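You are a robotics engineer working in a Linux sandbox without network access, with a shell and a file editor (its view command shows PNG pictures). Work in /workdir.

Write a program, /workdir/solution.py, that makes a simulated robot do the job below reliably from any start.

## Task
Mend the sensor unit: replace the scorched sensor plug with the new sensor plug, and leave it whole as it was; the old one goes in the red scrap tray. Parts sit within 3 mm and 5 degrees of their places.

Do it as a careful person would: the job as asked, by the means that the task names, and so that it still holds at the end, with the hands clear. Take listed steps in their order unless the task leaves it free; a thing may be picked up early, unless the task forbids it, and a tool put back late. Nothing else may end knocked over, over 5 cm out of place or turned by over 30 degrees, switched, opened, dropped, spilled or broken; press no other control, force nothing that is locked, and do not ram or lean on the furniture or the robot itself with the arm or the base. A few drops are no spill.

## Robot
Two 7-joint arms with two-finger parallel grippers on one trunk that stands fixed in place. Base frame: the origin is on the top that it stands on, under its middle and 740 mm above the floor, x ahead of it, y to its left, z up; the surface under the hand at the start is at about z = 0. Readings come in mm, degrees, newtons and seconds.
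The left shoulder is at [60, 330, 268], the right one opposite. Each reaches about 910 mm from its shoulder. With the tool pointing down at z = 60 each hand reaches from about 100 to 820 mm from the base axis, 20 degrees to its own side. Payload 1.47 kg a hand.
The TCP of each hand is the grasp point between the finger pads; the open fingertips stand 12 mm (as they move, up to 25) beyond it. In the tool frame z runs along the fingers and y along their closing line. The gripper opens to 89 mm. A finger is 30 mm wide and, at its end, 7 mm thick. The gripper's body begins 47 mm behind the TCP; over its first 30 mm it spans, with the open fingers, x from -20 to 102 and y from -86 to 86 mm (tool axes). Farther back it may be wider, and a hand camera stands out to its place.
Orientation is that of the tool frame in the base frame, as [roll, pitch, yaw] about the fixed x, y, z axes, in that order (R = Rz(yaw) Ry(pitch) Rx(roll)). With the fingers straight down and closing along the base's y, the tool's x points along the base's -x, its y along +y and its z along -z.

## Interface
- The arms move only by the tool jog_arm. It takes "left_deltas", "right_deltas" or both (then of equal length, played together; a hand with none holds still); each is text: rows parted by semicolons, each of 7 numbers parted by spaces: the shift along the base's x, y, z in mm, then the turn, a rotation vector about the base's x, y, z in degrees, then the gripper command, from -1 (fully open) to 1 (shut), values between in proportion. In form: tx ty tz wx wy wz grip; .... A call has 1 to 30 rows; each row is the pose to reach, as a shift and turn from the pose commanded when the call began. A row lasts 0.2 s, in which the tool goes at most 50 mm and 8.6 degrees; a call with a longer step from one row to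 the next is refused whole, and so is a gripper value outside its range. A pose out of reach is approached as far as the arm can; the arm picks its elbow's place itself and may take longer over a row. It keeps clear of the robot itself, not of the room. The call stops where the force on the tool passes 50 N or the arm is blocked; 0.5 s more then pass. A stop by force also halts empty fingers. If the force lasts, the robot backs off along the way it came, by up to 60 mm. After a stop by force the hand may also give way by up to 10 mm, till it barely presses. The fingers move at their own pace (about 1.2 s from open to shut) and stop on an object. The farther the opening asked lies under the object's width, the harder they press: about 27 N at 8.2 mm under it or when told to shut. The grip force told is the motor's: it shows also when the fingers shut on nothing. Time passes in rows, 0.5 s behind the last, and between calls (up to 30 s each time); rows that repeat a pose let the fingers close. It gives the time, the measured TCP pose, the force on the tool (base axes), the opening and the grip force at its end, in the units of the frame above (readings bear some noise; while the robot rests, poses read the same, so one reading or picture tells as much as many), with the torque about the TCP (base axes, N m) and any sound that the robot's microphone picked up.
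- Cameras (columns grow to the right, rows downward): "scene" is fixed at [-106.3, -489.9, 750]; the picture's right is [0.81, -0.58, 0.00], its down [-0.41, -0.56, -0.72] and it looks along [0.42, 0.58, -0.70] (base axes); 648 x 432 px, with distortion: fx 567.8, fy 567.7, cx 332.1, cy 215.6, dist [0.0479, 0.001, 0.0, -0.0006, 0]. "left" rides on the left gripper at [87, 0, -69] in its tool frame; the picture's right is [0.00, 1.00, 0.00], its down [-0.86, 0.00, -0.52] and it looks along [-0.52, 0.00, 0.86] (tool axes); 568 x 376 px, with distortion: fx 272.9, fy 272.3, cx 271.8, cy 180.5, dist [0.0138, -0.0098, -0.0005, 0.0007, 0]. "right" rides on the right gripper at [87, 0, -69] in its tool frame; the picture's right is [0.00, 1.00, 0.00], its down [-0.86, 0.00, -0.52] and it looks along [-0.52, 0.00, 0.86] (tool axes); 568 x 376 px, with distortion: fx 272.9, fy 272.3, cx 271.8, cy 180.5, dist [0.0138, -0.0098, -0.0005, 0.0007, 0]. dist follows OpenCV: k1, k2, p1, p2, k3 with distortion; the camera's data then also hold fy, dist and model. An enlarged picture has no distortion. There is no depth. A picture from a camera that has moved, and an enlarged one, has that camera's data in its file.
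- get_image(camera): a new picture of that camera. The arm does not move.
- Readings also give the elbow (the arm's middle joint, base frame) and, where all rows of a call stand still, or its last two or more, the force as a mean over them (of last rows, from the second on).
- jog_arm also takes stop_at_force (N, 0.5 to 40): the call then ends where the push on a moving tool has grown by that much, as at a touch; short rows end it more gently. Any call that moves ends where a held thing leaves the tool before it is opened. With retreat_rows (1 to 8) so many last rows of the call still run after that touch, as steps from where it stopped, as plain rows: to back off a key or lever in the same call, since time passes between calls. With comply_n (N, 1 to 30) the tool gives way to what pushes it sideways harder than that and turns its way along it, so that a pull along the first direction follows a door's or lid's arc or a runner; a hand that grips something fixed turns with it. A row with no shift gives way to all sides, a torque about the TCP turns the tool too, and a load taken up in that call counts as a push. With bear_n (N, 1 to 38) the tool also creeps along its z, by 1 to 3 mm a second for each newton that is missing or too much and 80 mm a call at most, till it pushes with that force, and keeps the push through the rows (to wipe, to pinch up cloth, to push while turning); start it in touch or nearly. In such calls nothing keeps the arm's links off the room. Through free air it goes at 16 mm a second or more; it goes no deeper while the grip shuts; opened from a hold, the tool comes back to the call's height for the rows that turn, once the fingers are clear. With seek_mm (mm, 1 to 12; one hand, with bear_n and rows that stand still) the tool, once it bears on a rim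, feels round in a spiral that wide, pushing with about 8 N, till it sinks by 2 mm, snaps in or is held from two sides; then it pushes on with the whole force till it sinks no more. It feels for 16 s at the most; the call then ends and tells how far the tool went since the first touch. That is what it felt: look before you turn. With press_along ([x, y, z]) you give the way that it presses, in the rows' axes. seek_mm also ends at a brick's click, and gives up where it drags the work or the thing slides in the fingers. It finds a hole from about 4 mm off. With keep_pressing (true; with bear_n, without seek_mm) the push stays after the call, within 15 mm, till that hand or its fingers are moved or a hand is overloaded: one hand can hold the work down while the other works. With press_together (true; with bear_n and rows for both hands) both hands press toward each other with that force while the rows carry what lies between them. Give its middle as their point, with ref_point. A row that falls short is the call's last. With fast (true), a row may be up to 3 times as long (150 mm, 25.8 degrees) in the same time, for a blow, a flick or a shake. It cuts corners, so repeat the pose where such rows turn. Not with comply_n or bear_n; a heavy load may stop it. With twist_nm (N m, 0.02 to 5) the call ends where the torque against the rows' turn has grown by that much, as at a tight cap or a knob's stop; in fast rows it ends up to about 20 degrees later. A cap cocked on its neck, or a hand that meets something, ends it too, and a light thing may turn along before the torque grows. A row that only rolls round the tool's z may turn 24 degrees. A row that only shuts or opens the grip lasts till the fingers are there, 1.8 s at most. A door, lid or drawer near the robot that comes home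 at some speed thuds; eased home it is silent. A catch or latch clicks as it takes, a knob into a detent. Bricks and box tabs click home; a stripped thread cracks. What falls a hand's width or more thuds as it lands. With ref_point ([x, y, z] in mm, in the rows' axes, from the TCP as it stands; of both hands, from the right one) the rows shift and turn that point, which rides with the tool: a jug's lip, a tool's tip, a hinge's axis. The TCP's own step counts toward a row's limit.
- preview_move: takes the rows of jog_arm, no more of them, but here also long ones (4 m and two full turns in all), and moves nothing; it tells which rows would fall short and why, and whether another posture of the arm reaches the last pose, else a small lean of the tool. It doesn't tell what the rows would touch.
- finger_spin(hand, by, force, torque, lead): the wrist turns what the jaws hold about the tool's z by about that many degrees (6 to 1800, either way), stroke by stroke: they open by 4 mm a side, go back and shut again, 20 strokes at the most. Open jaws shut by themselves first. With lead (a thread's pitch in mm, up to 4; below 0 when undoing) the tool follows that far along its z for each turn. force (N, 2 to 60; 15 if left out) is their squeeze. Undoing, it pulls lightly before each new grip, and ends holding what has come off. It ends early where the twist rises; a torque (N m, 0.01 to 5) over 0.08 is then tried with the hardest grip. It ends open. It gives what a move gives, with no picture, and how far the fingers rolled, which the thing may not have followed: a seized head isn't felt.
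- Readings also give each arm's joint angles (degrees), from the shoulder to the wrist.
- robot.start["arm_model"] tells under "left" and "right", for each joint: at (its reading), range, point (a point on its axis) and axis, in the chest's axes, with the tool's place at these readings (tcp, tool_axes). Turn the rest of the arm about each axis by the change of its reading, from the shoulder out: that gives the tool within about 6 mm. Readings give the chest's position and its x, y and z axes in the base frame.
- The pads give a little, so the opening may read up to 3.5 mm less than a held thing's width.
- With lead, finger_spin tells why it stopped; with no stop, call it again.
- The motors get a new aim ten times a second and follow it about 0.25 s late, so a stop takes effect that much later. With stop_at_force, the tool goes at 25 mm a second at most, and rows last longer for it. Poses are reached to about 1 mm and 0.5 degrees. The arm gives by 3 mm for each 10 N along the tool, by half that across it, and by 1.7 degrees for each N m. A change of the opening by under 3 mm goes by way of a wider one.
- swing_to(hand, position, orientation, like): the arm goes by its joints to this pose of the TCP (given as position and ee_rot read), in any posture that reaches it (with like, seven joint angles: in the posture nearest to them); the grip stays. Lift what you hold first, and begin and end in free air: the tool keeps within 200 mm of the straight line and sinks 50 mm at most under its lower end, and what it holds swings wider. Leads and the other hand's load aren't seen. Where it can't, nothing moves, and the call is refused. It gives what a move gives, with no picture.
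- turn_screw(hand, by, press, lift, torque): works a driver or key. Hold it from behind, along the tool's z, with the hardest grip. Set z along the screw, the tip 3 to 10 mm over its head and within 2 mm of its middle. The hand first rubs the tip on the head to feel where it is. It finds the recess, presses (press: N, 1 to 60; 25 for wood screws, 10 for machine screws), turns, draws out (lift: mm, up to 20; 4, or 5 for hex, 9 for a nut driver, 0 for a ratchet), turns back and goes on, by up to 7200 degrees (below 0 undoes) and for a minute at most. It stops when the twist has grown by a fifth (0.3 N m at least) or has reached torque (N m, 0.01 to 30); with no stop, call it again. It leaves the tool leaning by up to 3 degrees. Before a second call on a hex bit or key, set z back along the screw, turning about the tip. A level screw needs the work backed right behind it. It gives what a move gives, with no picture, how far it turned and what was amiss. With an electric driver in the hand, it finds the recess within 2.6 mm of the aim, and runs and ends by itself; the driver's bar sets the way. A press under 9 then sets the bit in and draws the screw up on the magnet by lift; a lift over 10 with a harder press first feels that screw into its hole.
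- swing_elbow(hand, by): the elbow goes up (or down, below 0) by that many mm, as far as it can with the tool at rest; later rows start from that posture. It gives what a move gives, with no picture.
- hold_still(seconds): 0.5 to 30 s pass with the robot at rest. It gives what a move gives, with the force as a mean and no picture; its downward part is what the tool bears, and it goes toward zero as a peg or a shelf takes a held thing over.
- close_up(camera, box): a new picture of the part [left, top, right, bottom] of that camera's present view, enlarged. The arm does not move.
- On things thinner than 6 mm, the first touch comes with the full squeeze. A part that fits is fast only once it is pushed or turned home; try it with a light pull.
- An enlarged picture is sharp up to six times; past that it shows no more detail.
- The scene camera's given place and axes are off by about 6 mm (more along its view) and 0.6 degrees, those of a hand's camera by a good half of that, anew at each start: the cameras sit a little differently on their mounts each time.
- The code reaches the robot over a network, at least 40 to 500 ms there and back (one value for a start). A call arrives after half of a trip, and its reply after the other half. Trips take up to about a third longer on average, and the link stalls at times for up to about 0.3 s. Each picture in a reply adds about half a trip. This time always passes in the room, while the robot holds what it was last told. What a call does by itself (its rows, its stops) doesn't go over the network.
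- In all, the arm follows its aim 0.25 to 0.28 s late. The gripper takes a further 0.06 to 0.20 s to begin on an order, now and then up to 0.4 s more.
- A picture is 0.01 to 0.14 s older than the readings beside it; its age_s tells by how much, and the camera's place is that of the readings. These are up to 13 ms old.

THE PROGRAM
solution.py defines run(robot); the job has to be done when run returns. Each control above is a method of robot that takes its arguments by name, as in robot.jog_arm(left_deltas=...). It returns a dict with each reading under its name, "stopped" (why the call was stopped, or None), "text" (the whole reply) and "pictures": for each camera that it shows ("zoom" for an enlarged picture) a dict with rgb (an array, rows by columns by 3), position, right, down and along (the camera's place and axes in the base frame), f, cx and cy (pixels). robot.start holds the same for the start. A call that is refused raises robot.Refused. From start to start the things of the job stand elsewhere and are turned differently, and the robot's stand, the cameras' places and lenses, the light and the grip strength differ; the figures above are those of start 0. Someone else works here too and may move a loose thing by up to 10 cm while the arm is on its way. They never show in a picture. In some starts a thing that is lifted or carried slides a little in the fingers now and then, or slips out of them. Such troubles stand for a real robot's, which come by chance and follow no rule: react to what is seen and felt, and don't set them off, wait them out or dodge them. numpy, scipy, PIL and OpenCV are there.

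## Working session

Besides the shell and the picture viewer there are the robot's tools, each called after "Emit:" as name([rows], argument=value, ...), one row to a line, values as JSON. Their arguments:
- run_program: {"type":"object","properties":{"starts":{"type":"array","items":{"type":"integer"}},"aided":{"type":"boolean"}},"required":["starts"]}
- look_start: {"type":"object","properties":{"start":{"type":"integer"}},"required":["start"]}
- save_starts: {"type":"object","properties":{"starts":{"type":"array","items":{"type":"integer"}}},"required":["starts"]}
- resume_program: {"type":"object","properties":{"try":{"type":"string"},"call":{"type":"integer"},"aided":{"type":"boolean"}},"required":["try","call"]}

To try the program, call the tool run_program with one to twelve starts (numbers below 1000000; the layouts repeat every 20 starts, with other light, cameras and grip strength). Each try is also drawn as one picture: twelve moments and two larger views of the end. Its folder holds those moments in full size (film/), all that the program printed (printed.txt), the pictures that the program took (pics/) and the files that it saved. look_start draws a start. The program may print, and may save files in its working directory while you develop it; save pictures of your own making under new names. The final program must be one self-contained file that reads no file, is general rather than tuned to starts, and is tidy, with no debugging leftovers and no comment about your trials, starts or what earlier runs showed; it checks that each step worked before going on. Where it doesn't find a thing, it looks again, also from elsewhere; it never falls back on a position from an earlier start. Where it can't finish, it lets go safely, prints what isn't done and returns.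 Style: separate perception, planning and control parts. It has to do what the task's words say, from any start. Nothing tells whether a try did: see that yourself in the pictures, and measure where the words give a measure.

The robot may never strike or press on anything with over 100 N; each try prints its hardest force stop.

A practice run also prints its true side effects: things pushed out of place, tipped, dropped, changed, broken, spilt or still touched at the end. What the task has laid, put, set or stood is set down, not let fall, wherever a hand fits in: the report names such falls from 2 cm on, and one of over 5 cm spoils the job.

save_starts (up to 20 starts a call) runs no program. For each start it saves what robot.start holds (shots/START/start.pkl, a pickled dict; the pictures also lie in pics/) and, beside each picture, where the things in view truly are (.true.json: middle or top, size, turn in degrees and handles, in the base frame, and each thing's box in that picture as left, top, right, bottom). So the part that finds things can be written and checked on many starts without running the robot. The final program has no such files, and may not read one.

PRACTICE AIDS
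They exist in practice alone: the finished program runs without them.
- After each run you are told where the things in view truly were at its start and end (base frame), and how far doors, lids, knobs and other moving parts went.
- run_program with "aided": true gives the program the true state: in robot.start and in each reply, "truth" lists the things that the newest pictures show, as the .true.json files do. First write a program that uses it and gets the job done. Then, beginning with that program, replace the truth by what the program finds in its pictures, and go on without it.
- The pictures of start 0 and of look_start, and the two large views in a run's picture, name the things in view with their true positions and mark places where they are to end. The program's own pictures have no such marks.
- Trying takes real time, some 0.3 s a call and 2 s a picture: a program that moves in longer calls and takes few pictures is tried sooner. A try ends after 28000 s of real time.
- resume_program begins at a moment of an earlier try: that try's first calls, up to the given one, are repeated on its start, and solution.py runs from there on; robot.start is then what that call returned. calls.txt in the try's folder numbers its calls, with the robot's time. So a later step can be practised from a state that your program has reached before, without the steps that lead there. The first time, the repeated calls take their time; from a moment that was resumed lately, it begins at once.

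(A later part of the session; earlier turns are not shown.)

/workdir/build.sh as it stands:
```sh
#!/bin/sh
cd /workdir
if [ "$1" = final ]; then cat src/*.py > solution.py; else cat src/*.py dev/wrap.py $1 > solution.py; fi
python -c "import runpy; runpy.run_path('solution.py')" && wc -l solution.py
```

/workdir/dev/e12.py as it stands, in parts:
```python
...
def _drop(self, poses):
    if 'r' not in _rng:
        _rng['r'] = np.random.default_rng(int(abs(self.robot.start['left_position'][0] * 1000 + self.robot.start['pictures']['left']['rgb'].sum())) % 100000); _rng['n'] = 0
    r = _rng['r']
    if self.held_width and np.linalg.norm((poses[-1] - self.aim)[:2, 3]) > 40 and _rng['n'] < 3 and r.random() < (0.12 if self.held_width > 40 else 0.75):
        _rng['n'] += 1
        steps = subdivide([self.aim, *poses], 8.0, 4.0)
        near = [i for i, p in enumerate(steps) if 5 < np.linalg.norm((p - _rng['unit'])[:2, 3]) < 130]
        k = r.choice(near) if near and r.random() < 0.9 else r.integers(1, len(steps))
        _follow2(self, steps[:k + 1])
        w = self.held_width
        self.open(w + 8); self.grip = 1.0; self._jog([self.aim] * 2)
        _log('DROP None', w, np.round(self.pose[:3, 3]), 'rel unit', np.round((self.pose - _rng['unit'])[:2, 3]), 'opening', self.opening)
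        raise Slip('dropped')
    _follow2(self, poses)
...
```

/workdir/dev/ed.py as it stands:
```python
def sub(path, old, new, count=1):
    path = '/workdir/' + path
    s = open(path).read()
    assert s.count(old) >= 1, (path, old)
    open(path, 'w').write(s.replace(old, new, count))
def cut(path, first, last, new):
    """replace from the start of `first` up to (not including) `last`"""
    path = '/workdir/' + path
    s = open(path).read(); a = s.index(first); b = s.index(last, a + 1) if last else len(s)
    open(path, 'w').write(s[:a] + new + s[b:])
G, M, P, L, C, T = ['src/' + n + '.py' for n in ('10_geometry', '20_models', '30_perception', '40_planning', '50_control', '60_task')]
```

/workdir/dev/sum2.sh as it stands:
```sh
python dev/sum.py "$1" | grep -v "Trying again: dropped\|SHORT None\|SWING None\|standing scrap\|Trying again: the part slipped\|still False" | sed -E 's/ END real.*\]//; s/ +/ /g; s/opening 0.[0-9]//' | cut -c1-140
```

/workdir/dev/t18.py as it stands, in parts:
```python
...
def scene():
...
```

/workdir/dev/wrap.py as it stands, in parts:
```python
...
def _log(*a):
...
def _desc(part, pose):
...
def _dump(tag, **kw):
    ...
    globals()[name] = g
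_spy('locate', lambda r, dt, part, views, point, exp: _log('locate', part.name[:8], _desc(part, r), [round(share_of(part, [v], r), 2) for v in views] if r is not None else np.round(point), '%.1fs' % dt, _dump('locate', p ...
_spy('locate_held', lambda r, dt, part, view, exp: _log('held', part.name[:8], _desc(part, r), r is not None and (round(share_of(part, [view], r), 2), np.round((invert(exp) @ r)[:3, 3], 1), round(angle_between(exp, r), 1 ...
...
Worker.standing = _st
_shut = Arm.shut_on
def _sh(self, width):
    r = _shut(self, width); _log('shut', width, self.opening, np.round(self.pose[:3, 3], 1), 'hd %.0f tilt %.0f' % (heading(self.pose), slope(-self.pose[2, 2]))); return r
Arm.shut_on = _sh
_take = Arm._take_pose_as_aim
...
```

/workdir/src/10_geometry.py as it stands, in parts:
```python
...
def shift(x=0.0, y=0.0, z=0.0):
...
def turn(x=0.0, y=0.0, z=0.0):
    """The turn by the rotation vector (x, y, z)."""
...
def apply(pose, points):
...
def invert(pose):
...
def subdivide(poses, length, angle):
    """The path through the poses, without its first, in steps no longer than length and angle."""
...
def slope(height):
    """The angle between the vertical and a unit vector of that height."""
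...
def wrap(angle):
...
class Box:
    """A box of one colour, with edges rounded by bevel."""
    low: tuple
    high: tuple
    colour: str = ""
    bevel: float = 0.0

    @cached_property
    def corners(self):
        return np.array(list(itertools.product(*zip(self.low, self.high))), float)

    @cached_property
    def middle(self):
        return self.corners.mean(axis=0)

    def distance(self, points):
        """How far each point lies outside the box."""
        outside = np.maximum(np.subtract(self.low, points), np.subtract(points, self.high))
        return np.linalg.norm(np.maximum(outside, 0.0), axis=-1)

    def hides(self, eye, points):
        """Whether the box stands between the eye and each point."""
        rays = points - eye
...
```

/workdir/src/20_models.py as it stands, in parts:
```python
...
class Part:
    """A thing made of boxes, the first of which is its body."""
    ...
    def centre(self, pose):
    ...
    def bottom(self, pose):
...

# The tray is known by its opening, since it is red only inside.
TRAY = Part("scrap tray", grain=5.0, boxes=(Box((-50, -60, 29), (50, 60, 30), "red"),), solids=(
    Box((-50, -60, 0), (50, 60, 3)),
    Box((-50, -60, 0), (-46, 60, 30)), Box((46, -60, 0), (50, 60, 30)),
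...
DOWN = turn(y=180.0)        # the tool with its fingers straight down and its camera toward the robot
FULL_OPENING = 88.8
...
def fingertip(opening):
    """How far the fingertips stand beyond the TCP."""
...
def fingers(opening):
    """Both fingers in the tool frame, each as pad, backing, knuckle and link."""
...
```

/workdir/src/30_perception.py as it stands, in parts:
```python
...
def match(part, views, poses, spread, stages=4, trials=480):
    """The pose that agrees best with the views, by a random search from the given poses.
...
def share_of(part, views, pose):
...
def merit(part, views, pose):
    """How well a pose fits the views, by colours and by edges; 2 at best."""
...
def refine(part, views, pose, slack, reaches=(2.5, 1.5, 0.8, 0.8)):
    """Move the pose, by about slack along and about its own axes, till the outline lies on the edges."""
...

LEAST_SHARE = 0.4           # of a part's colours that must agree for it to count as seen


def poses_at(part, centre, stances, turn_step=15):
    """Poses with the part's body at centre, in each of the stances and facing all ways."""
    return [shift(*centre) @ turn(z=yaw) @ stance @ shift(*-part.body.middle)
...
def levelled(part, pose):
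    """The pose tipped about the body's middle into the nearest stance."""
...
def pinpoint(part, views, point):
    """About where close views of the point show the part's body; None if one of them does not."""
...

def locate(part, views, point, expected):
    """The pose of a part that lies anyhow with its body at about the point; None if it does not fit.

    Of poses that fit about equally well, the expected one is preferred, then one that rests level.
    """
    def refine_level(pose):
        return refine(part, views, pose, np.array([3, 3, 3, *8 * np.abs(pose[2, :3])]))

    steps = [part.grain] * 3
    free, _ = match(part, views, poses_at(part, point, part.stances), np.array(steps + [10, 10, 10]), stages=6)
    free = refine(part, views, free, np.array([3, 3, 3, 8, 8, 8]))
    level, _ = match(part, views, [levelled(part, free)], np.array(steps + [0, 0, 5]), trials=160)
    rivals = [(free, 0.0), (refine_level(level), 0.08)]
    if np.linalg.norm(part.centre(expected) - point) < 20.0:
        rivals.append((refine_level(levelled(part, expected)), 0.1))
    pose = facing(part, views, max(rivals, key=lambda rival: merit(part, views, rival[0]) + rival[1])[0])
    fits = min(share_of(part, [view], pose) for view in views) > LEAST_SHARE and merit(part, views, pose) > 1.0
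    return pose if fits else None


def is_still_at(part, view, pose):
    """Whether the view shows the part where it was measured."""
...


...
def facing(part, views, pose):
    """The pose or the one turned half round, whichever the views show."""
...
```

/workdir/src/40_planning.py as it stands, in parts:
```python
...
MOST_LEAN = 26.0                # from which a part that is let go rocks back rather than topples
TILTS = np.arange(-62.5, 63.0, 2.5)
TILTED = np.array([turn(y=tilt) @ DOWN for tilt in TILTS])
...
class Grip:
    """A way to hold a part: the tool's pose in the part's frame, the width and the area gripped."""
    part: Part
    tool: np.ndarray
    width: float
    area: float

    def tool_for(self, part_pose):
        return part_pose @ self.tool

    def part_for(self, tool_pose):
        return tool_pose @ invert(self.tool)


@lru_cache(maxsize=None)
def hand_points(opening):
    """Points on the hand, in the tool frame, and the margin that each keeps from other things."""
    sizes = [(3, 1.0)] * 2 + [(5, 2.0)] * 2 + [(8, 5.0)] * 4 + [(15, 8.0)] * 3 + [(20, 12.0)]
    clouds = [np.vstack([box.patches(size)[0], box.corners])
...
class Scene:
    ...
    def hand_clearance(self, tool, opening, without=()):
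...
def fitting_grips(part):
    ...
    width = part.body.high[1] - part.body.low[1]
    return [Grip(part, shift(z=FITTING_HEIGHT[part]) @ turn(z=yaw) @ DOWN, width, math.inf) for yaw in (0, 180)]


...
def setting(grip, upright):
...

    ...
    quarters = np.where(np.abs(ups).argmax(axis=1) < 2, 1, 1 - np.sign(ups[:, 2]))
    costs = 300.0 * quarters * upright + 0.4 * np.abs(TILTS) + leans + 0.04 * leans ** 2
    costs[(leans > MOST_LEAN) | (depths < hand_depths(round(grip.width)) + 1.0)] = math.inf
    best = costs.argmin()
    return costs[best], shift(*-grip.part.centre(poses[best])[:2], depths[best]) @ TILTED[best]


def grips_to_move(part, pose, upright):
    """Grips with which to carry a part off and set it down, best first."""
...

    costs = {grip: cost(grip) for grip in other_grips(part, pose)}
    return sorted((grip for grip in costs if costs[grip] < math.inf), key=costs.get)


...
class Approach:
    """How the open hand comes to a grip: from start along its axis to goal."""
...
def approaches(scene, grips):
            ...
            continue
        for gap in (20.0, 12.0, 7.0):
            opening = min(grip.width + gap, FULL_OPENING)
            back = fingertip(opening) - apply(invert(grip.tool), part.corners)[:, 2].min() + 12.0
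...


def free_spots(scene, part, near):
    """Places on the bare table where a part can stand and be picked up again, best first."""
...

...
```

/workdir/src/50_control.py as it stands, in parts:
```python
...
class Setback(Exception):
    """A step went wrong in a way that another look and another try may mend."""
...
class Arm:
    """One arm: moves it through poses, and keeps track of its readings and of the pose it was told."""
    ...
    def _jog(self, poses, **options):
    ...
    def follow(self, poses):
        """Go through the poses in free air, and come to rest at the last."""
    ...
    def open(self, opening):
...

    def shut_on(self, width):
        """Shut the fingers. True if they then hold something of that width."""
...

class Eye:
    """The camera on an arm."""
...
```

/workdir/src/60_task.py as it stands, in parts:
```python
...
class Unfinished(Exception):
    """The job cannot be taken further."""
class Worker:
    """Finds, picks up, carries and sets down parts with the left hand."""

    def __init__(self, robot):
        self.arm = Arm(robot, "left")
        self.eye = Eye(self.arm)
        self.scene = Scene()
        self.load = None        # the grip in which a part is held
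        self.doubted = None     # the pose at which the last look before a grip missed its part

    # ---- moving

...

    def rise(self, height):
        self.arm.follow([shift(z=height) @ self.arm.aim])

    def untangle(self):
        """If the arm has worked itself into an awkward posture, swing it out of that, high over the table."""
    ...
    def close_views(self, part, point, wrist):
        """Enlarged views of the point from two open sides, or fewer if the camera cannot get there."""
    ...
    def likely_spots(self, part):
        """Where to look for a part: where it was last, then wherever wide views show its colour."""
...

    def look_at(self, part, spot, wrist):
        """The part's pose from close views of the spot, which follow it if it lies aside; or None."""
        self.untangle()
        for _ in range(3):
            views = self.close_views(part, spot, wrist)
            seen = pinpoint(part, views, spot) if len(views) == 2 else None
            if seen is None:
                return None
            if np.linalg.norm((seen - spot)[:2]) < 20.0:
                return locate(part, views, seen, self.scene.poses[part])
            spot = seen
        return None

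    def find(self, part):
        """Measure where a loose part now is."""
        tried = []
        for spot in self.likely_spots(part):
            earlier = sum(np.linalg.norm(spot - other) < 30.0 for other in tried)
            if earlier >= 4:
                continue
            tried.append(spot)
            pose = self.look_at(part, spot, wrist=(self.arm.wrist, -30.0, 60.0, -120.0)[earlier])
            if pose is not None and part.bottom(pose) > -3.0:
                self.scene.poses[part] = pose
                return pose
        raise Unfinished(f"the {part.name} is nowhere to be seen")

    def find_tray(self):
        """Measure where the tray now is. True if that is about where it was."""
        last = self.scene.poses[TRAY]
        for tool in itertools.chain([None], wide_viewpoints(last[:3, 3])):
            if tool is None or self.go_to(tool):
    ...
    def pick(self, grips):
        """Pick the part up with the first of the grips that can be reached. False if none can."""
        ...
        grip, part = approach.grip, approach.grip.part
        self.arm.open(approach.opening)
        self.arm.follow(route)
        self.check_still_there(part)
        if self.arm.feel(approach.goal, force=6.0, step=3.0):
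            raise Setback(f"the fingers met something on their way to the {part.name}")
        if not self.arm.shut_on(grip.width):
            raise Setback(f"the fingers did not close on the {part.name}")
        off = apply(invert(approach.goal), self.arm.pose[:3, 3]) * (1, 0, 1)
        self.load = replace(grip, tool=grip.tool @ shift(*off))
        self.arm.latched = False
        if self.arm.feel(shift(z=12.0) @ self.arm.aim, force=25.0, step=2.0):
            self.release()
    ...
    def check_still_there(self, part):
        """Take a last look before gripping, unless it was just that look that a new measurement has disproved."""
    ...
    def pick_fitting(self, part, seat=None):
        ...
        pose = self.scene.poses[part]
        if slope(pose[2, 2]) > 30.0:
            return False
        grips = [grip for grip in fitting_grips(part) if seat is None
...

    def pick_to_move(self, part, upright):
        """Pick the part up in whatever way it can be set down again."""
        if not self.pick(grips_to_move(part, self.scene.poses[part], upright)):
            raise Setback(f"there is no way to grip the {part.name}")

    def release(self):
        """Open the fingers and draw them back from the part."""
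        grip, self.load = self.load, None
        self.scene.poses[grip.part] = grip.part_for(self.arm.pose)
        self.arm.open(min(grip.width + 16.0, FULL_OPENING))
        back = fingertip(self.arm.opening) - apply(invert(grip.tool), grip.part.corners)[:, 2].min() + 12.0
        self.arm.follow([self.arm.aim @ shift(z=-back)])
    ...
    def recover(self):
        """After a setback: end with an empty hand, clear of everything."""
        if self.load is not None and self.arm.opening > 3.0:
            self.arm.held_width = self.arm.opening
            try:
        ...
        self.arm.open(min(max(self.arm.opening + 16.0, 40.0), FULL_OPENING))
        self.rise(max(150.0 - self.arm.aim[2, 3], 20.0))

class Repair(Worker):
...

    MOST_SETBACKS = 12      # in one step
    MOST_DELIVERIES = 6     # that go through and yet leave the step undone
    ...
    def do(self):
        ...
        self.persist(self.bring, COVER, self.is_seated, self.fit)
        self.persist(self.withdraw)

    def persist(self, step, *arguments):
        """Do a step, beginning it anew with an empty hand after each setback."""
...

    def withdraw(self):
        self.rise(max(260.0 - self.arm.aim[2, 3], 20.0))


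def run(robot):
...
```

```bash
cd /workdir && cat > tmp/edit.py <<'EOF'
exec(open('/workdir/dev/ed.py').read())
# models
sub(M, '''# The tray is known by its opening, since it is red only inside.
TRAY = Part("scrap tray", grain=5.0, boxes=(Box((-50, -60, 29), (50, 60, 30), "red"),), solids=(
''', '''# The tray is red only inside, so it is known by its opening, with the outermost patches on the rim.
TRAY = Part("scrap tray", grain=5.0, boxes=(Box((-52.5, -62.5, 29.6), (52.5, 62.5, 30), "red"),), solids=(
''')
sub(M, '''    @cached_property
    def corners(self):
        return np.vstack([box.corners for box in self.boxes + self.marks])
''', '''    @cached_property
    def bare_body(self):
        return Part(self.name, (self.body,), self.grain)

    @cached_property
    def corners(self):
        return np.vstack([box.corners for box in self.boxes + self.marks])
''')
# perception
sub(P, '''LEAST_SHARE = 0.4           # of a part's colours that must agree for it to count as seen
''', '''LEAST_SHARE = 0.4           # of a part's colours that must agree for it to count as seen
LEAST_MERIT = 0.9           # of a pose that is worth trying
SURE_MERIT = 1.3            # of a pose that needs no second look
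FREE_SLACK = np.array([3, 3, 3, 8, 8, 8])
''')
cut(P, "def locate(part, views, point, expected):", "def is_still_at", '''def poses_by_body(part, views, point):
    """The poses that fit the part's body alone; its dark bits mislead where the ground is dark too."""
    stances = [turn(x=roll) @ turn(y=pitch) for roll in (0, 30, 60, 90) for pitch in (0, 45, 90, 135)]
    spread = np.array([part.grain] * 3 + [10, 10, 10])
    body, _ = match(part.bare_body, views, poses_at(part, point, stances), spread, stages=5)
    middle = refine(part.bare_body, views, body, FREE_SLACK) @ shift(*part.body.middle)
    return [refine(part, views, middle @ turn(y=pitch) @ turn(z=yaw) @ shift(*-part.body.middle), FREE_SLACK)
            for pitch in (0, 90, 180, 270) for yaw in (0, 180)]


def locate(part, views, point, expected):
    """The pose and merit of a part that lies anyhow with its body at about the point.

    Of poses that fit about equally well, the expected one is preferred, then one that rests level.
    """
    def refine_level(pose):
        return refine(part, views, pose, FREE_SLACK * (1, 1, 1, *np.abs(pose[2, :3])))

    def best(rivals):
        pose = facing(part, views, max(rivals, key=lambda rival: merit(part, views, rival[0]) + rival[1])[0])
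        seen = min(share_of(part, [view], pose) for view in views) > LEAST_SHARE and part.bottom(pose) > -3.0
        return pose, merit(part, views, pose) * seen

    steps = [part.grain] * 3
    free, _ = match(part, views, poses_at(part, point, part.stances), np.array(steps + [10, 10, 10]), stages=6)
    free = refine(part, views, free, FREE_SLACK)
    level, _ = match(part, views, [levelled(part, free)], np.array(steps + [0, 0, 5]), trials=160)
    rivals = [(free, 0.0), (refine_level(level), 0.08)]
    if np.linalg.norm(part.centre(expected) - point) < 20.0:
        rivals.append((refine_level(levelled(part, expected)), 0.1))
    pose, fit = best(rivals)
    if fit < SURE_MERIT + 0.1:
        return best(rivals + [(pose, 0.0) for pose in poses_by_body(part, views, point)])
    return pose, fit


''')
# planning
sub(L, '''    width: float
    area: float

''', '''    width: float
    area: float = math.inf
    rough: bool = False     # whether it takes the part however that is turned

    @property
    def openings(self):
        """With which the fingers may come to the part, widest first."""
        return [min(self.width + gap, FULL_OPENING) for gap in ((60.0, 45.0) if self.rough else (20.0, 12.0, 7.0))]

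    def is_hold(self, opening):
        """Whether fingers that stop at this opening have the part."""
        return 3.5 < opening < self.part.size if self.rough else -3.5 < opening - self.width < 2.0

''')
sub(L, "@ turn(z=yaw) @ DOWN, width, math.inf) for", "@ turn(z=yaw) @ DOWN, width) for")
sub(L, '''@lru_cache(maxsize=None)
def hand_depths''', '''def rough_grips(part):
    """Wide grips from straight above round the middle of a part's body, deepest and most central first."""
    width = float(np.ptp(part.body.corners, axis=0).min())
    places = itertools.product(part.body.middle[2] + np.arange(-4.5, 4.0, 2.5), range(-12, 13, 4))
    return [Grip(part, turn(z=yaw) @ shift(aside, 0.0, height + fingertip(width)) @ DOWN, width, rough=True)
            for height, aside in sorted(places, key=lambda place: place[0] + 0.4 * abs(place[1]))
            for yaw in range(0, 360, 15)]


@lru_cache(maxsize=None)
def hand_depths''')
cut(L, "        for gap in (20.0, 12.0, 7.0):\n", "def free_spots", '''        for opening in grip.openings:
            back = fingertip(opening) - apply(invert(grip.tool), part.corners)[:, 2].min() + 12.0
            start = goal @ shift(z=-back)
            closing = [(goal, width) for width in np.arange(opening, grip.width, -14.0)]
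            coming = [(tool, opening) for tool in subdivide([goal, start], 8.0, 90.0)]
            if all(scene.hand_clearance(tool, width, (part,)) >= 0.0 for tool, width in closing + coming):
                yield Approach(grip, opening, start, goal)
                break


''')
# control
cut(C, "    def shut_on(self, width):", "class Eye:", '''    def shut(self, is_hold):
        """Shut the fingers. True if the opening at which they stop is one that is_hold accepts."""
        self.grip = 1.0
        self._jog([self.aim] * 2)
        self.held_width = self.opening if is_hold(self.opening) else None
        return self.held_width is not None


''')
# task
sub(T, '''        self.doubted = None     # the pose at which the last look before a grip missed its part
''', '''        self.doubted = None     # the pose at which the last look before a grip missed its part
        self.misses = 0         # grips begun in vain since the last that held
''')
sub(T, '''    """Finds, picks up, carries and sets down parts with the left hand."""

''', '''    """Finds, picks up, carries and sets down parts with the left hand."""

    MOST_MISSES = 3         # after which a part's measured turn is no longer trusted

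''')
cut(T, "    def rise(self, height):", "    def untangle", '''    def rise_to(self, height):
        """Go straight up to that height, or as far as the arm can."""
        with contextlib.suppress(Shortfall):
            self.arm.follow([shift(z=max(height - self.arm.aim[2, 3], 0.0)) @ self.arm.aim])

''')
sub(T, "self.rise(max(150.0 - self.arm.aim[2, 3], 20.0))", "self.rise_to(150.0)")
sub(T, '''
    def withdraw(self):
        self.rise(max(260.0 - self.arm.aim[2, 3], 20.0))
''', '')
sub(T, "self.persist(self.withdraw)", "self.persist(self.rise_to, 260.0)")
cut(T, "    def look_at(self, part, spot, wrist):", "    def find_tray", '''    def look_at(self, part, spot, wrist):
        """The part's pose and its merit, from close views of the spot, which follow it if it lies aside."""
        self.untangle()
        for _ in range(3):
            views = self.close_views(part, spot, wrist)
            seen = pinpoint(part, views, spot) if len(views) == 2 else None
            if seen is None:
                break
            if np.linalg.norm((seen - spot)[:2]) < 20.0:
                return locate(part, views, seen, self.scene.poses[part])
            spot = seen
        return None, 0.0

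    def find(self, part):
        """Measure where a loose part now is; while that is in doubt, look again from other sides."""
        tried, best, best_merit = [], None, LEAST_MERIT
        for spot in self.likely_spots(part):
            earlier = sum(np.linalg.norm(spot - other) < 30.0 for other in tried)
            if earlier >= 4:
                continue
            tried.append(spot)
            pose, fit = self.look_at(part, spot, wrist=(self.arm.wrist, -30.0, 60.0, -120.0)[earlier])
            if fit > best_merit:
                best, best_merit = pose, fit
            if best_merit > SURE_MERIT or (best is not None and earlier == 3):
                break
        if best is None:
            raise Unfinished(f"the {part.name} is nowhere to be seen")
        self.scene.poses[part] = best

''')
sub(T, '''        self.arm.open(approach.opening)
        self.arm.follow(route)
        self.check_still_there(part)
''', '''        self.misses = 0 if grip.rough else self.misses + 1
        self.arm.open(approach.opening)
        self.arm.follow(route)
        if not grip.rough:
            self.check_still_there(part)
''')
sub(T, "if not self.arm.shut_on(grip.width):", "if not self.arm.shut(grip.is_hold):")
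sub(T, '''        self.load = replace(grip, tool=grip.tool @ shift(*off))
        self.arm.latched = False
''', '''        self.load = replace(grip, tool=grip.tool @ shift(*off), width=self.arm.opening if grip.rough else grip.width)
        self.misses, self.arm.latched = 0, False
''')
sub(T, "        if slope(pose[2, 2]) > 30.0:\n", "        if slope(pose[2, 2]) > 30.0 or self.misses >= self.MOST_MISSES:\n")
cut(T, "    def pick_to_move(self, part, upright):", "    def release", '''    def pick_to_move(self, part, upright):
        """Pick the part up in whatever way it can be set down again; failing that, with a rough grip."""
        pose = self.scene.poses[part]
        if self.misses < self.MOST_MISSES and self.pick(grips_to_move(part, pose, upright)):
            return
        self.misses = 0
        self.scene.poses[part] = shift(*part.centre(pose) - part.body.middle)
        if not self.pick(rough_grips(part)):
            raise Setback(f"there is no way to grip the {part.name}")

''')
sub(T, "        self.misses = 0 if grip.rough else self.misses + 1\n", "        self.misses += 1\n")
sub(T, "MOST_SETBACKS = 12 ", "MOST_SETBACKS = 16 ")
s=open('/workdir/dev/wrap.py').read()
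s=s.replace("_shut = Arm.shut_on","_shut = Arm.shut").replace("Arm.shut_on = _sh","Arm.shut = _sh").replace("_log('shut', width,","_log('shut', 'ROUGH None' if width.__self__.rough else round(width.__self__.width, 1),")
s=s.replace("""lambda r, dt, part, views, point, exp: _log('locate', part.name[:8], _desc(part, r), [round(share_of(part, [v], r), 2) for v in views] if r is not None else np.round(point), '%.1fs' % dt, _dump('locate', part=part.name, views=views, point=point, pose=r, expected=exp)))""",
"""lambda r, dt, part, views, point, exp: _log('locate', part.name[:8], _desc(part, r[0]), [round(share_of(part, [v], r[0]), 2) for v in views], 'm%.2f' % r[1], '' if r[1] > SURE_MERIT else 'None', _dump('locate', part=part.name, views=views, point=point, pose=r[0], expected=exp)))""")
open('/workdir/dev/wrap.py','w').write(s)
EOF
python tmp/edit.py && ./build.sh final && python dev/unused.py && OMP_NUM_THREADS=1 python dev/t16.py | head -4 | cut -c1-200; cat dev/redo.py | head -30
```

```text
1712 solution.py
def run
[]
survey True 44 mean [4.21 0.14 0.97 3.5 ] max [10.03  1.    0.99  4.9 ] min share 0.86
survey False 4 mean [5.78 0.   0.94 3.28] max [7.27 0.   0.96 4.4 ] min share 0.91
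standing True 158 mean [1.25 0.26 0.88 1.23] max [3.86 2.   0.97 3.4 ] min share 0.76
standing False 25 mean [3.11 0.52 0.81 1.03] max [13.78  4.    0.97  1.4 ] min share 0.43
# re-run the perception on the dumps of runs
exec(open('/workdir/dev/lib.py').read())
from multiprocessing import Pool
NAMES={COVER:'unit cover',TRAY:'red scrap tray'}
def one(run):
    out=[]; s=dump(run,1); c0=s['views'][0].camera; c0.balance(s['views'])
    for f in sorted(glob.glob('/workdir/runs/%s/[0-9]*_*.pkl'%run)):
        n,tag=os.path.basename(f)[:-4].split('_')
        if tag not in TAGS: continue
        d=dump(run,int(n)); part=d['part']; vs=d['views']
        for v in vs: v.camera.table_brightness=c0.table_brightness; v.camera.cast=c0.cast
        t=d['truth'] and tr(d['truth'],NAMES.get(part,part.name))
        if tag=='locate': q=pinpoint(part,vs,d['point']); p=None if q is None else locate(part,vs,q,d.get('expected', dump(run,2)['pose']@shift(z=8) if part is OLD_PLUG else shift(z=900)))
        if tag=='held': p=locate_held(part,vs[0],d['expected'])
        if tag=='calib':
            cam=vs[0].camera; cam.mount=cam.told_mount
            for v in vs: v.camera=cam
            p=calibrate(cam,vs,d['guess'])
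        if tag=='still':
            out.append((tag,part.name[:5],run,n,is_still_at(part,vs[0],d['pose']),round(merit(part,vs,refine(part,vs,d['pose'],np.ones(6),(1.5,.8))),2))); continue
        if p is None: out.append((tag,part.name[:5],run,n,None)); continue
        ref=None
        if t: e=np.round(apply(p,(0,0,26) if part is COVER else (-1,0,19))-t['centre'],1); ey=round(wrap(heading(p)-t['yaw']-90),1); el=round(slope(p[2,2])-t['tilt'],1)
        elif d['pose'] is not None: e=np.round((p-d['pose'])[:3,3],1); ey=round(angle_between(p,d['pose']),1); el=0
        else: e,ey,el=np.full(3,99.),0,0
        out.append((tag,part.name[:5],run,n,e,ey,el,[round(share_of(part,[v],p),2) for v in vs],round(np.mean([edge_support(part,v,p) for v in vs]),2)))
    return out
TAGS=sys.argv[1].split(',')
runs=[os.path.basename(d) for pat in sys.argv[2:] for d in sorted(glob.glob('/workdir/runs/'+pat))]
with Pool(2) as pool: res=[r for o in pool.map(one,runs) for r in o]
```

```bash
cd /workdir && cat > tmp/edit.py <<'EOF'
exec(open('/workdir/dev/ed.py').read())
sub(L, '''    costs = 300.0 * quarters * upright + 0.4 * np.abs(TILTS) + leans + 0.04 * leans ** 2
    costs[(leans > MOST_LEAN) | (depths < hand_depths(round(grip.width)) + 1.0)] = math.inf
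    best = costs.argmin()
    return costs[best], shift(*-grip.part.centre(poses[best])[:2], depths[best]) @ TILTED[best]
''', '''    heights = np.maximum(depths, hand_depths(round(grip.width)) + 1.0)
    costs = 300.0 * quarters * upright + 0.4 * np.abs(TILTS) + leans + 0.04 * leans ** 2
    costs += UNFIT * ((leans > MOST_LEAN) * 10.0 + (heights > depths) + heights - depths)
    best = costs.argmin()
    return costs[best], shift(*-grip.part.centre(poses[best])[:2], heights[best]) @ TILTED[best]
''')
sub(L, "if costs[grip] < math.inf)", "if costs[grip] < UNFIT)")
sub(L, "TILTS = np.arange", "UNFIT = 1e4                     # the cost from which a way to set a part down is only a last resort\nTILTS = np.arange")
s=open('/workdir/dev/redo.py').read()
s=s.replace("else shift(z=900)))","else shift(z=900)))\n        if tag=='locate' and p is not None: p=p[0] if p[1]>SURE_MERIT else None")
open('/workdir/dev/redo.py','w').write(s)
EOF
python tmp/edit.py && ./build.sh dev/e12.py && (time OMP_NUM_THREADS=1 timeout 570 python dev/redo.py locate 028_start16 028_start18 028_start8 027_start0 028_start4 2>&1 | cut -c1-150 | tail -30)
```

```text
1821 solution.py
('locate', 'cover') 14 median [0.   0.05 0.1  0.2  0.  ] p90 [0.7  0.47 0.37 0.7  0.  ] share min/med 0.92 0.96 supp 0.73
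('locate', 'new s') 4 median [ 0.2 -0.2  0.1 -0.1  0. ] p90 [0.3  0.37 0.78 0.6  0.  ] share min/med 0.82 0.91 supp 0.77
('locate', 'scorc') 56 median [ 0.   0.2  0.2 -0.2  0. ] p90 [0.7 0.5 0.7 1.1 0.6] share min/med 0.69 0.88 supp 0.55
     028_start16 14 None
     028_start16 19 None
     028_start16 37 None
     028_start16 44 None
     028_start16 45 None
     028_start16 46 None
     028_start16 51 None
     028_start8 12 None
     028_start8 22 None
     027_start0 08 None
     027_start0 09 None
     027_start0 10 None
     027_start0 11 None
     027_start0 12 None
     027_start0 13 None
real	4m3.160s
user	7m11.675s
sys	0m20.129s
```

Emit:
run_program(starts=[4,16,18,6,21,34], aided=true)

```text
start 4: the program ran to its end; ended at 567 s after 344 calls; force stops 0; side effects: none; picture: runs/029_start4/film.png
truly, at the start (base frame, mm): new sensor plug middle [220.0, 33.0, 19.0], turned 156.0 degrees; unit cover middle [305.0, 60.0, 58.0], turned -90.0 degrees; red scrap tray top [315.0, -140.0, 3.0], turned -90.0 degrees; red scrap tray middle [315.0, -140.0, 15.0], turned -90.0 degrees; sensor board middle [367.0, -323.0, 17.0], turned -91.0 degrees; sensor unit leaflet middle [557.0, 183.0, 133.0], turned -83.0 degrees; sensor board middle [283.0, -323.0, 17.0], turned -88.0 degrees; board rest middle [325.0, -360.0, 6.0], turned -90.0 degrees; sensor board middle [367.0, -397.0, 17.0], turned -87.0 degrees; sensor board middle [283.0, -397.0, 17.0], turned -93.0 degrees
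truly, at the end (base frame, mm): new sensor plug middle [304.0, 60.0, 59.0], turned -90.0 degrees; unit cover middle [305.0, 60.0, 58.0], turned -90.0 degrees; scorched sensor plug middle [323.0, -136.0, 11.0], turned -66.0 degrees; red scrap tray top [315.0, -140.0, 3.0], turned -90.0 degrees; sensor unit leaflet middle [557.0, 183.0, 133.0], turned -83.0 degrees; red scrap tray middle [315.0, -140.0, 15.0], turned -90.0 degrees; board carrier middle [300.0, -620.0, 31.0], turned -90.0 degrees; clamp bar middle [420.0, -620.0, 17.0], turned -90.0 degrees; bar rest middle [420.0, -620.0, 6.0], turned -90.0 degrees; sensor board middle [283.0, -397.0, 17.0], turned -93.0 degrees; sensor board middle [367.0, -397.0, 17.0], turned -87.0 degrees

start 16: the program ran to its end; ended at 622 s after 336 calls; force stops 0; side effects: none; picture: runs/029_start16/film.png
truly, at the start (base frame, mm): new sensor plug middle [217.0, 218.0, 19.0], turned 169.0 degrees; unit cover middle [205.0, -40.0, 58.0], turned -90.0 degrees; red scrap tray top [215.0, -240.0, 3.0], turned -90.0 degrees; sensor unit leaflet middle [420.0, -115.0, 133.0], turned -82.0 degrees; red scrap tray middle [215.0, -240.0, 15.0], turned -90.0 degrees; sensor board middle [267.0, -423.0, 17.0], turned -91.0 degrees; sensor board middle [183.0, -423.0, 17.0], turned -88.0 degrees; sensor board middle [267.0, -497.0, 17.0], turned -87.0 degrees; board rest middle [225.0, -460.0, 6.0], turned -90.0 degrees
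truly, at the end (base frame, mm): unit cover middle [205.0, -40.0, 58.0], turned -90.0 degrees; scorched sensor plug middle [207.0, -236.0, 9.0], turned -126.0 degrees; red scrap tray top [215.0, -240.0, 3.0], turned -90.0 degrees; sensor unit leaflet middle [420.0, -115.0, 133.0], turned -82.0 degrees; red scrap tray middle [215.0, -240.0, 15.0], turned -90.0 degrees; sensor board middle [267.0, -497.0, 17.0], turned -87.0 degrees; sensor board middle [183.0, -497.0, 17.0], turned -93.0 degrees; board carrier middle [200.0, -720.0, 31.0], turned -90.0 degrees; clamp bar middle [320.0, -720.0, 17.0], turned -90.0 degrees; bar rest middle [320.0, -720.0, 6.0], turned -90.0 degrees; board rest middle [225.0, -460.0, 6.0], turned -90.0 degrees; carrier leaflet middle [504.0, -720.0, 133.0], turned -90.0 degrees; sensor board middle [267.0, -423.0, 17.0], turned -91.0 degrees; sensor board middle [183.0, -423.0, 17.0], turned -88.0 degrees

start 18: the program ran to its end; ended at 425 s after 240 calls; force stops 0; side effects: none; picture: runs/029_start18/film.png
truly, at the start (base frame, mm): new sensor plug middle [409.0, -73.0, 19.0], turned 128.0 degrees; unit cover middle [305.0, -40.0, 58.0], turned -90.0 degrees; red scrap tray top [315.0, -240.0, 3.0], turned -90.0 degrees; board carrier middle [300.0, -720.0, 31.0], turned -90.0 degrees; sensor unit leaflet middle [580.0, -13.0, 133.0], turned -101.0 degrees; clamp bar middle [420.0, -720.0, 17.0], turned -90.0 degrees; sensor board middle [283.0, -497.0, 17.0], turned -93.0 degrees; bar rest middle [420.0, -720.0, 6.0], turned -90.0 degrees; sensor board middle [367.0, -497.0, 17.0], turned -87.0 degrees; board rest middle [325.0, -460.0, 6.0], turned -90.0 degrees; sensor board middle [283.0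, -423.0, 17.0], turned -88.0 degrees; sensor board middle [367.0, -423.0, 17.0], turned -91.0 degrees; carrier leaflet middle [604.0, -720.0, 133.0], turned -90.0 degrees; red scrap tray middle [315.0, -240.0, 15.0], turned -90.0 degrees
truly, at the end (base frame, mm): new sensor plug middle [304.0, -40.0, 59.0], turned -90.0 degrees; unit cover middle [305.0, -40.0, 58.0], turned -90.0 degrees; scorched sensor plug middle [314.0, -239.0, 23.0], turned -108.0 degrees; red scrap tray top [315.0, -240.0, 3.0], turned -90.0 degrees; red scrap tray middle [315.0, -240.0, 15.0], turned -90.0 degrees; sensor unit leaflet middle [580.0, -13.0, 133.0], turned -101.0 degrees; sensor board middle [283.0, -497.0, 17.0], turned -93.0 degrees; board carrier middle [300.0, -720.0, 31.0], turned -90.0 degrees; sensor board middle [367.0, -497.0, 17.0], turned -87.0 degrees; sensor board middle [283.0, -423.0, 17.0], turned -88.0 degrees; board rest middle [325.0, -460.0, 6.0], turned -90.0 degrees; sensor board middle [367.0, -423.0, 17.0], turned -91.0 degrees; clamp bar middle [420.0, -720.0, 17.0], turned -90.0 degrees; bar rest middle [420.0, -720.0, 6.0], turned -90.0 degrees

start 6: the program ran to its end; ended at 530 s after 345 calls; force stops 0; side effects: none; picture: runs/029_start6/film.png
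truly, at the start (base frame, mm): new sensor plug middle [412.0, 32.0, 19.0], turned -119.0 degrees; unit cover middle [255.0, -40.0, 58.0], turned -90.0 degrees; red scrap tray top [265.0, -240.0, 3.0], turned -90.0 degrees; sensor unit leaflet middle [546.0, 51.0, 133.0], turned -89.0 degrees; red scrap tray middle [265.0, -240.0, 15.0], turned -90.0 degrees; sensor board middle [317.0, -423.0, 17.0], turned -91.0 degrees; board rest middle [275.0, -460.0, 6.0], turned -90.0 degrees; sensor board middle [317.0, -497.0, 17.0], turned -87.0 degrees
truly, at the end (base frame, mm): unit cover middle [255.0, -40.0, 58.0], turned -90.0 degrees; scorched sensor plug middle [275.0, -230.0, 9.0], turned 137.0 degrees; red scrap tray top [265.0, -240.0, 3.0], turned -90.0 degrees; sensor unit leaflet middle [546.0, 51.0, 133.0], turned -89.0 degrees; red scrap tray middle [265.0, -240.0, 15.0], turned -90.0 degrees; sensor board middle [233.0, -497.0, 17.0], turned -93.0 degrees; sensor board middle [317.0, -497.0, 17.0], turned -87.0 degrees; board carrier middle [250.0, -720.0, 31.0], turned -90.0 degrees; clamp bar middle [370.0, -720.0, 17.0], turned -90.0 degrees; board rest middle [275.0, -460.0, 6.0], turned -90.0 degrees; sensor board middle [233.0, -423.0, 17.0], turned -88.0 degrees; sensor board middle [317.0, -423.0, 17.0], turned -91.0 degrees; bar rest middle [370.0, -720.0, 6.0], turned -90.0 degrees; carrier leaflet middle [554.0, -720.0, 133.0], turned -90.0 degrees

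start 21: the program ran to its end; ended at 615 s after 391 calls; force stops 0; side effects: none; picture: runs/029_start21/film.png
truly, at the start (base frame, mm): new sensor plug middle [240.0, -95.0, 19.0], turned -105.0 degrees; unit cover middle [305.0, 10.0, 58.0], turned -90.0 degrees; red scrap tray top [315.0, -190.0, 3.0], turned -90.0 degrees; sensor unit leaflet middle [535.0, -90.0, 133.0], turned -91.0 degrees; red scrap tray middle [315.0, -190.0, 15.0], turned -90.0 degrees; sensor board middle [367.0, -373.0, 17.0], turned -91.0 degrees; sensor board middle [283.0, -373.0, 17.0], turned -88.0 degrees; board rest middle [325.0, -410.0, 6.0], turned -90.0 degrees; sensor board middle [367.0, -447.0, 17.0], turned -87.0 degrees; sensor board middle [283.0, -447.0, 17.0], turned -93.0 degrees
truly, at the end (base frame, mm): new sensor plug middle [304.0, 10.0, 59.0], turned -90.0 degrees; unit cover middle [305.0, 10.0, 58.0], turned -90.0 degrees; scorched sensor plug middle [303.0, -195.0, 9.0], turned -69.0 degrees; red scrap tray top [315.0, -190.0, 3.0], turned -90.0 degrees; sensor unit leaflet middle [535.0, -90.0, 133.0], turned -91.0 degrees; red scrap tray middle [315.0, -190.0, 15.0], turned -90.0 degrees; board carrier middle [300.0, -670.0, 31.0], turned -90.0 degrees; sensor board middle [283.0, -447.0, 17.0], turned -93.0 degrees; clamp bar middle [420.0, -670.0, 17.0], turned -90.0 degrees; sensor board middle [367.0, -447.0, 17.0], turned -87.0 degrees; bar rest middle [420.0, -670.0, 6.0], turned -90.0 degrees; board rest middle [325.0, -410.0, 6.0], turned -90.0 degrees; sensor board middle [283.0, -373.0, 17.0], turned -88.0 degrees; sensor board middle [367.0, -373.0, 17.0], turned -91.0 degrees

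start 34: the program ran to its end; ended at 402 s after 259 calls; force stops 0; side effects: none; picture: runs/029_start34/film.png
truly, at the start (base frame, mm): new sensor plug middle [242.0, 161.0, 19.0], turned -52.0 degrees; unit cover middle [255.0, 10.0, 58.0], turned -90.0 degrees; red scrap tray top [265.0, -190.0, 3.0], turned -90.0 degrees; sensor unit leaflet middle [534.0, 22.0, 133.0], turned -95.0 degrees; red scrap tray middle [265.0, -190.0, 15.0], turned -90.0 degrees; sensor board middle [317.0, -373.0, 17.0], turned -91.0 degrees; sensor board middle [233.0, -373.0, 17.0], turned -88.0 degrees; sensor board middle [317.0, -447.0, 17.0], turned -87.0 degrees; board rest middle [275.0, -410.0, 6.0], turned -90.0 degrees; sensor board middle [233.0, -447.0, 17.0], turned -93.0 degrees
truly, at the end (base frame, mm): unit cover middle [255.0, 10.0, 58.0], turned -90.0 degrees; scorched sensor plug middle [264.0, -191.0, 23.0], turned -28.0 degrees; red scrap tray top [265.0, -190.0, 3.0], turned -90.0 degrees; sensor unit leaflet middle [534.0, 22.0, 133.0], turned -95.0 degrees; red scrap tray middle [265.0, -190.0, 15.0], turned -90.0 degrees; board carrier middle [250.0, -670.0, 31.0], turned -90.0 degrees; clamp bar middle [370.0, -670.0, 17.0], turned -90.0 degrees; sensor board middle [233.0, -447.0, 17.0], turned -93.0 degrees; bar rest middle [370.0, -670.0, 6.0], turned -90.0 degrees; sensor board middle [317.0, -447.0, 17.0], turned -87.0 degrees; board rest middle [275.0, -410.0, 6.0], turned -90.0 degrees; carrier leaflet middle [554.0, -670.0, 133.0], turned -90.0 degrees; sensor board middle [233.0, -373.0, 17.0], turned -88.0 degrees; sensor board middle [317.0, -373.0, 17.0], turned -91.0 degrees
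```

```bash
cd /workdir && sh dev/sum2.sh '029_*'
```

```text
== 029_start16 [' 621.8 #336 done 4
 159.2 #91 DROP None 24.0 [207. -64. 99.] rel unit [ 2. -24.] 
 186.9 #116 locate scorched [146.6 -62.6 -1.9] hd -66.5 lean 160.3 | err [ -2.4 4.4 -14.9] yaw -1 tilt 72 [0.86, 0.75] m0.00 None 8
 218.4 #133 locate scorched [147.5 -67.3 13.3] hd -43.6 lean 77.4 | err [-1.5 -0.3 0.3] yaw 21 tilt 72 [0.91, 0.93] m0.00 None 9
 300.1 #159 shut ROUGH None 27.3 [140.1 -57.2 28.6] hd 0 tilt 0
 310.9 #165 DROP None 27.3 [ 158. -101. 96.] rel unit [-47. -61.] 
 330.5 #184 locate scorched [119.8 -77.6 4.8] hd 14.8 lean 100.0 | err [-0.2 0.4 -0.2] yaw -0 tilt 100 [0.7, 0.6] m1.24 None 11
 353.4 #197 locate scorched [119.9 -77.7 4.8] hd 15.0 lean 100.0 | err [-0.1 0.3 -0.2] yaw -0 tilt 100 [0.93, 0.53] m1.48 12
 397.9 #222 locate scorched [ 207.2 -235.5 9.5] hd -35.5 lean 100.0 | err [0.2 0.5 0.5] yaw 1 tilt 100 [0.28, 0.89] m0.00 None 15
 423.7 #235 locate scorched [ 207.3 -236.4 9. ] hd -35.8 lean 100.0 | err [ 0.3 -0.4 -0. ] yaw 0 tilt 100 [0.91, 0.85] m1.29 None 16
 579.5 #314 HIGH None 245 [381. 240. 59.] [205. -40. 145.] hd -173 -> -180
== 029_start18 [' 424.9 #240 done 4
 208.8 #118 DROP None 12.1 [ 311. -156. 57.] rel unit [ 6. -116.] opening 4.4
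 222.7 #128 DROP None 4.4 [262. -78. 83.] rel unit [-43. -39.] 
== 029_start21 [' 614.7 #391 done 4
 137.1 #90 DROP None 23.8 [308. -93. 99.] rel unit [ 3. -103.] 
 154.7 #109 locate scorched [ 269.8 -107.2 4.2] hd -5.2 lean 100.0 | err [-0.2 -0.2 -0.8] yaw 1 tilt 100 [0.92, 0.56] m1.39 8
 214.8 #140 locate scorched [ 302.9 -194.1 5. ] hd 20.8 lean 99.9 | err [-0.1 0.9 -4. ] yaw -0 tilt 100 [0.82, 0.89] m1.24 None 13
 238.3 #152 locate scorched [ 303. -195.2 8.3] hd 20.8 lean 100.0 | err [-0. -0.2 -0.7] yaw -0 tilt 100 [0.87, 0.87] m1.26 None 14
 275.5 #182 locate scorched [ 303.4 -194.6 7.9] hd 21.8 lean 100.0 | err [ 0.4 0.4 -1.1] yaw 1 tilt 100 [0.86, 0.77] m1.16 None 15
 299.5 #194 locate scorched [ 302.9 -194.3 5.4] hd 21.5 lean 100.0 | err [-0.1 0.7 -3.6] yaw 0 tilt 100 [0.46, 0.53] m0.83 None 16
 336.9 #216 DROP None 24.1 [240. -96. 71.] rel unit [ -64. -106.] 
 370.7 #240 DROP None 23.9 [252. -83. 93.] rel unit [-53. -93.] 
 396.0 #257 >> Trying again: the new sensor plug is no longer where it was.
== 029_start34 [' 402.1 #259 done 4
 86.8 #57 DROP None 60.2 [279. 41. 146.] rel unit [24. 31.] 
 204.3 #133 DROP None 24.1 [258. -94. 98.] rel unit [ 3. -104.] 
 214.8 #144 locate scorched [ 271.8 -114.9 21. ] hd -138.4 lean 24.7 | err [ 4.8 -2.9 2. ] yaw -177 tilt 0 [0.74, 0.8] m1.11 None 10
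== 029_start4 [' 566.5 #344 done 4
 137.5 #90 DROP None 23.7 [309. -17. 100.] rel unit [ 4. -77.] 
 198.2 #128 DROP None 24.0 [331. -53. 101.] rel unit [ 26. -113.] 
 241.9 #154 DROP None 23.9 [326. -51. 54.] rel unit [ 21. -111.] 
 253.9 #165 locate scorched [327.9 -61.9 8.1] hd -57.9 lean 75.8 | err [-2.1 0.1 1.1] yaw 8 tilt 90 [0.9, 0.82] m0.00 None 15
 342.0 #215 locate scorched [ 322.4 -136.3 10.7] hd 24.6 lean 90.0 | err [-0.6 -0.3 -0.3] yaw 1 tilt 90 [0.87, 0.82] m1.26 None 21
 365.4 #228 locate scorched [ 322.8 -137.4 11.7] hd 25.0 lean 90.0 | err [-0.2 -1.4 0.7] yaw 1 tilt 90 [0.9, 0.82] m1.15 None 22
 405.2 #252 locate scorched [ 321.7 -135.9 9.1] hd 25.5 lean 90.0 | err [-1.3 0.1 -1.9] yaw 1 tilt 90 [0.86, 0.88] m1.21 None 23
 440.5 #270 locate scorched [ 322.6 -135.6 10.6] hd 21.8 lean 90.0 | err [-0.4 0.4 -0.4] yaw -2 tilt 90 [0.82, 0.85] m1.22 None 24
== 029_start6 [' 530.2 #345 done 4
 136.3 #89 DROP None 23.9 [ 257. -128. 97.] rel unit [ 2. -88.] 
 188.9 #127 DROP None 23.8 [ 278. -160. 97.] rel unit [ 23. -120.] 
 206.6 #146 locate scorched [ 304.4 -124. 4.7] hd -116.0 lean 100.0 | err [ 0.4 -0. -0.3] yaw 1 tilt 100 [0.93, 0.59] m1.44 12
 246.4 #174 locate scorched [ 274.7 -229.6 8.9] hd -132.1 lean 100.0 | err [-0.3 0.4 -0.1] yaw 1 tilt 100 [0.9, 0.54] m1.22 None 16
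 321.6 #209 DROP None 11.9 [390. 32. 62.] rel unit [135. 72.] 
 377.3 #250 locate new sens [254.7 -41.2 65.3] hd -1.6 lean 13.2 | err [-0.3 0.8 4.3] yaw -2 tilt 13 [0.79, 0.73] m1.35 24
 451.9 #295 jog_arm {} [228.9, 11.9, 145.0] w 0.0 F [0.2, 0.2, 0.1] ['heard: thud', 'stopped in row 13 (left hand): the held thing left the 
```

```bash
cd /workdir && awk '$1>320 && $1<420' runs/029_start6/log.txt | grep -v preview | cut -c1-200
```

```text
 321.6 #209 DROP None 11.9 [390.  32.  62.] rel unit [135.  72.] opening 0.0
 321.6 #209 >> Trying again: dropped.
 333.1 #220 locate new sens [388.2  34.2  19.3] hd -24.7 lean 0.0 | err [ 0.2 -0.8  0.3] yaw 0 tilt 0 [0.92, 0.9] m1.76  21
 342.2 #225 still True 0.99 22
 348.0 #227 shut 24 23.9 [388.9  33.8  32.6] hd -25 tilt 0
 354.3 #232 held new sens [253.7 -40.9  76.4] hd -0.2 lean 0.9 | err [ 0.7  0.1 -0.6] yaw -0 tilt 1 (0.85, array([-0.1, -0.1, -4.7]), 0.9) 23
 362.1 #236    jog_arm {'stop_at_force': 6.0} [254.9, -39.5, 78.3] w 19.0 F [-2.7, 8.6, 9.4] ['heard: snap', 'stopped in row 11 (left hand): the force on the tool changed by as much as was asked; the 
 362.1 #236 >> Trying again: the part slipped in the fingers.
 363.7 #237    jog_arm {'stop_at_force': 25.0} [254.9, -38.6, 91.4] w 10.0 F [0.9, -0.4, -0.3] ['heard: pop']
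 365.7 #238    jog_arm {'stop_at_force': 3.5} [254.5, -39.8, 82.9] w 10.0 F [-0.4, -0.9, 0.5] ['stopped in row 7 (left hand): the force on the tool changed by as much as was asked; the c']
 377.3 #250 locate new sens [254.7 -41.2  65.3] hd -1.6 lean 13.2 | err [-0.3  0.8  4.3] yaw -2 tilt 13 [0.79, 0.73] m1.35  24
 392.9 #255 still True 0.62 25
 398.7 #257 shut 24 23.8 [257.6 -38.5  76.7] hd -2 tilt 13
 403.6 #262 held new sens [253.5 -40.2  75.8] hd -0.1 lean 0.6 | err [-0.5 -0.2 -0.2] yaw -0 tilt 1 (0.81, array([-0. , -0.1, -4.2]), 0.6) 26
 411.8 #266    jog_arm {'stop_at_force': 6.0} [255.6, -40.0, 74.8] w 23.8 F [0.4, 0.0, 0.2] ['heard: snap', 'stopped in row 12 (left hand): the force on the tool changed by as much as was asked; the '
```

```bash
cd /workdir && cat > tmp/edit.py <<'EOF'
exec(open('/workdir/dev/ed.py').read())
sub(T, '''        """After a setback: end with an empty hand, clear of everything."""
        if self.load is not None and self.arm.opening > 3.0:
''', '''        """After a setback: end with an empty hand, clear of everything. What has clicked home stays there."""
        if self.load is not None and self.arm.opening > 3.0 and not self.arm.latched:
''')
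s=open('/workdir/dev/e12.py').read()
s=s.replace("(0.12 if self.held_width > 40 else 0.75)","(0.3 if self.held_width > 40 else 0.55)").replace("_rng['n'] < 3","_rng['n'] < 4")
open('/workdir/dev/e12.py','w').write(s)
EOF
python tmp/edit.py && ./build.sh dev/e12.py
```

```text
1821 solution.py
```

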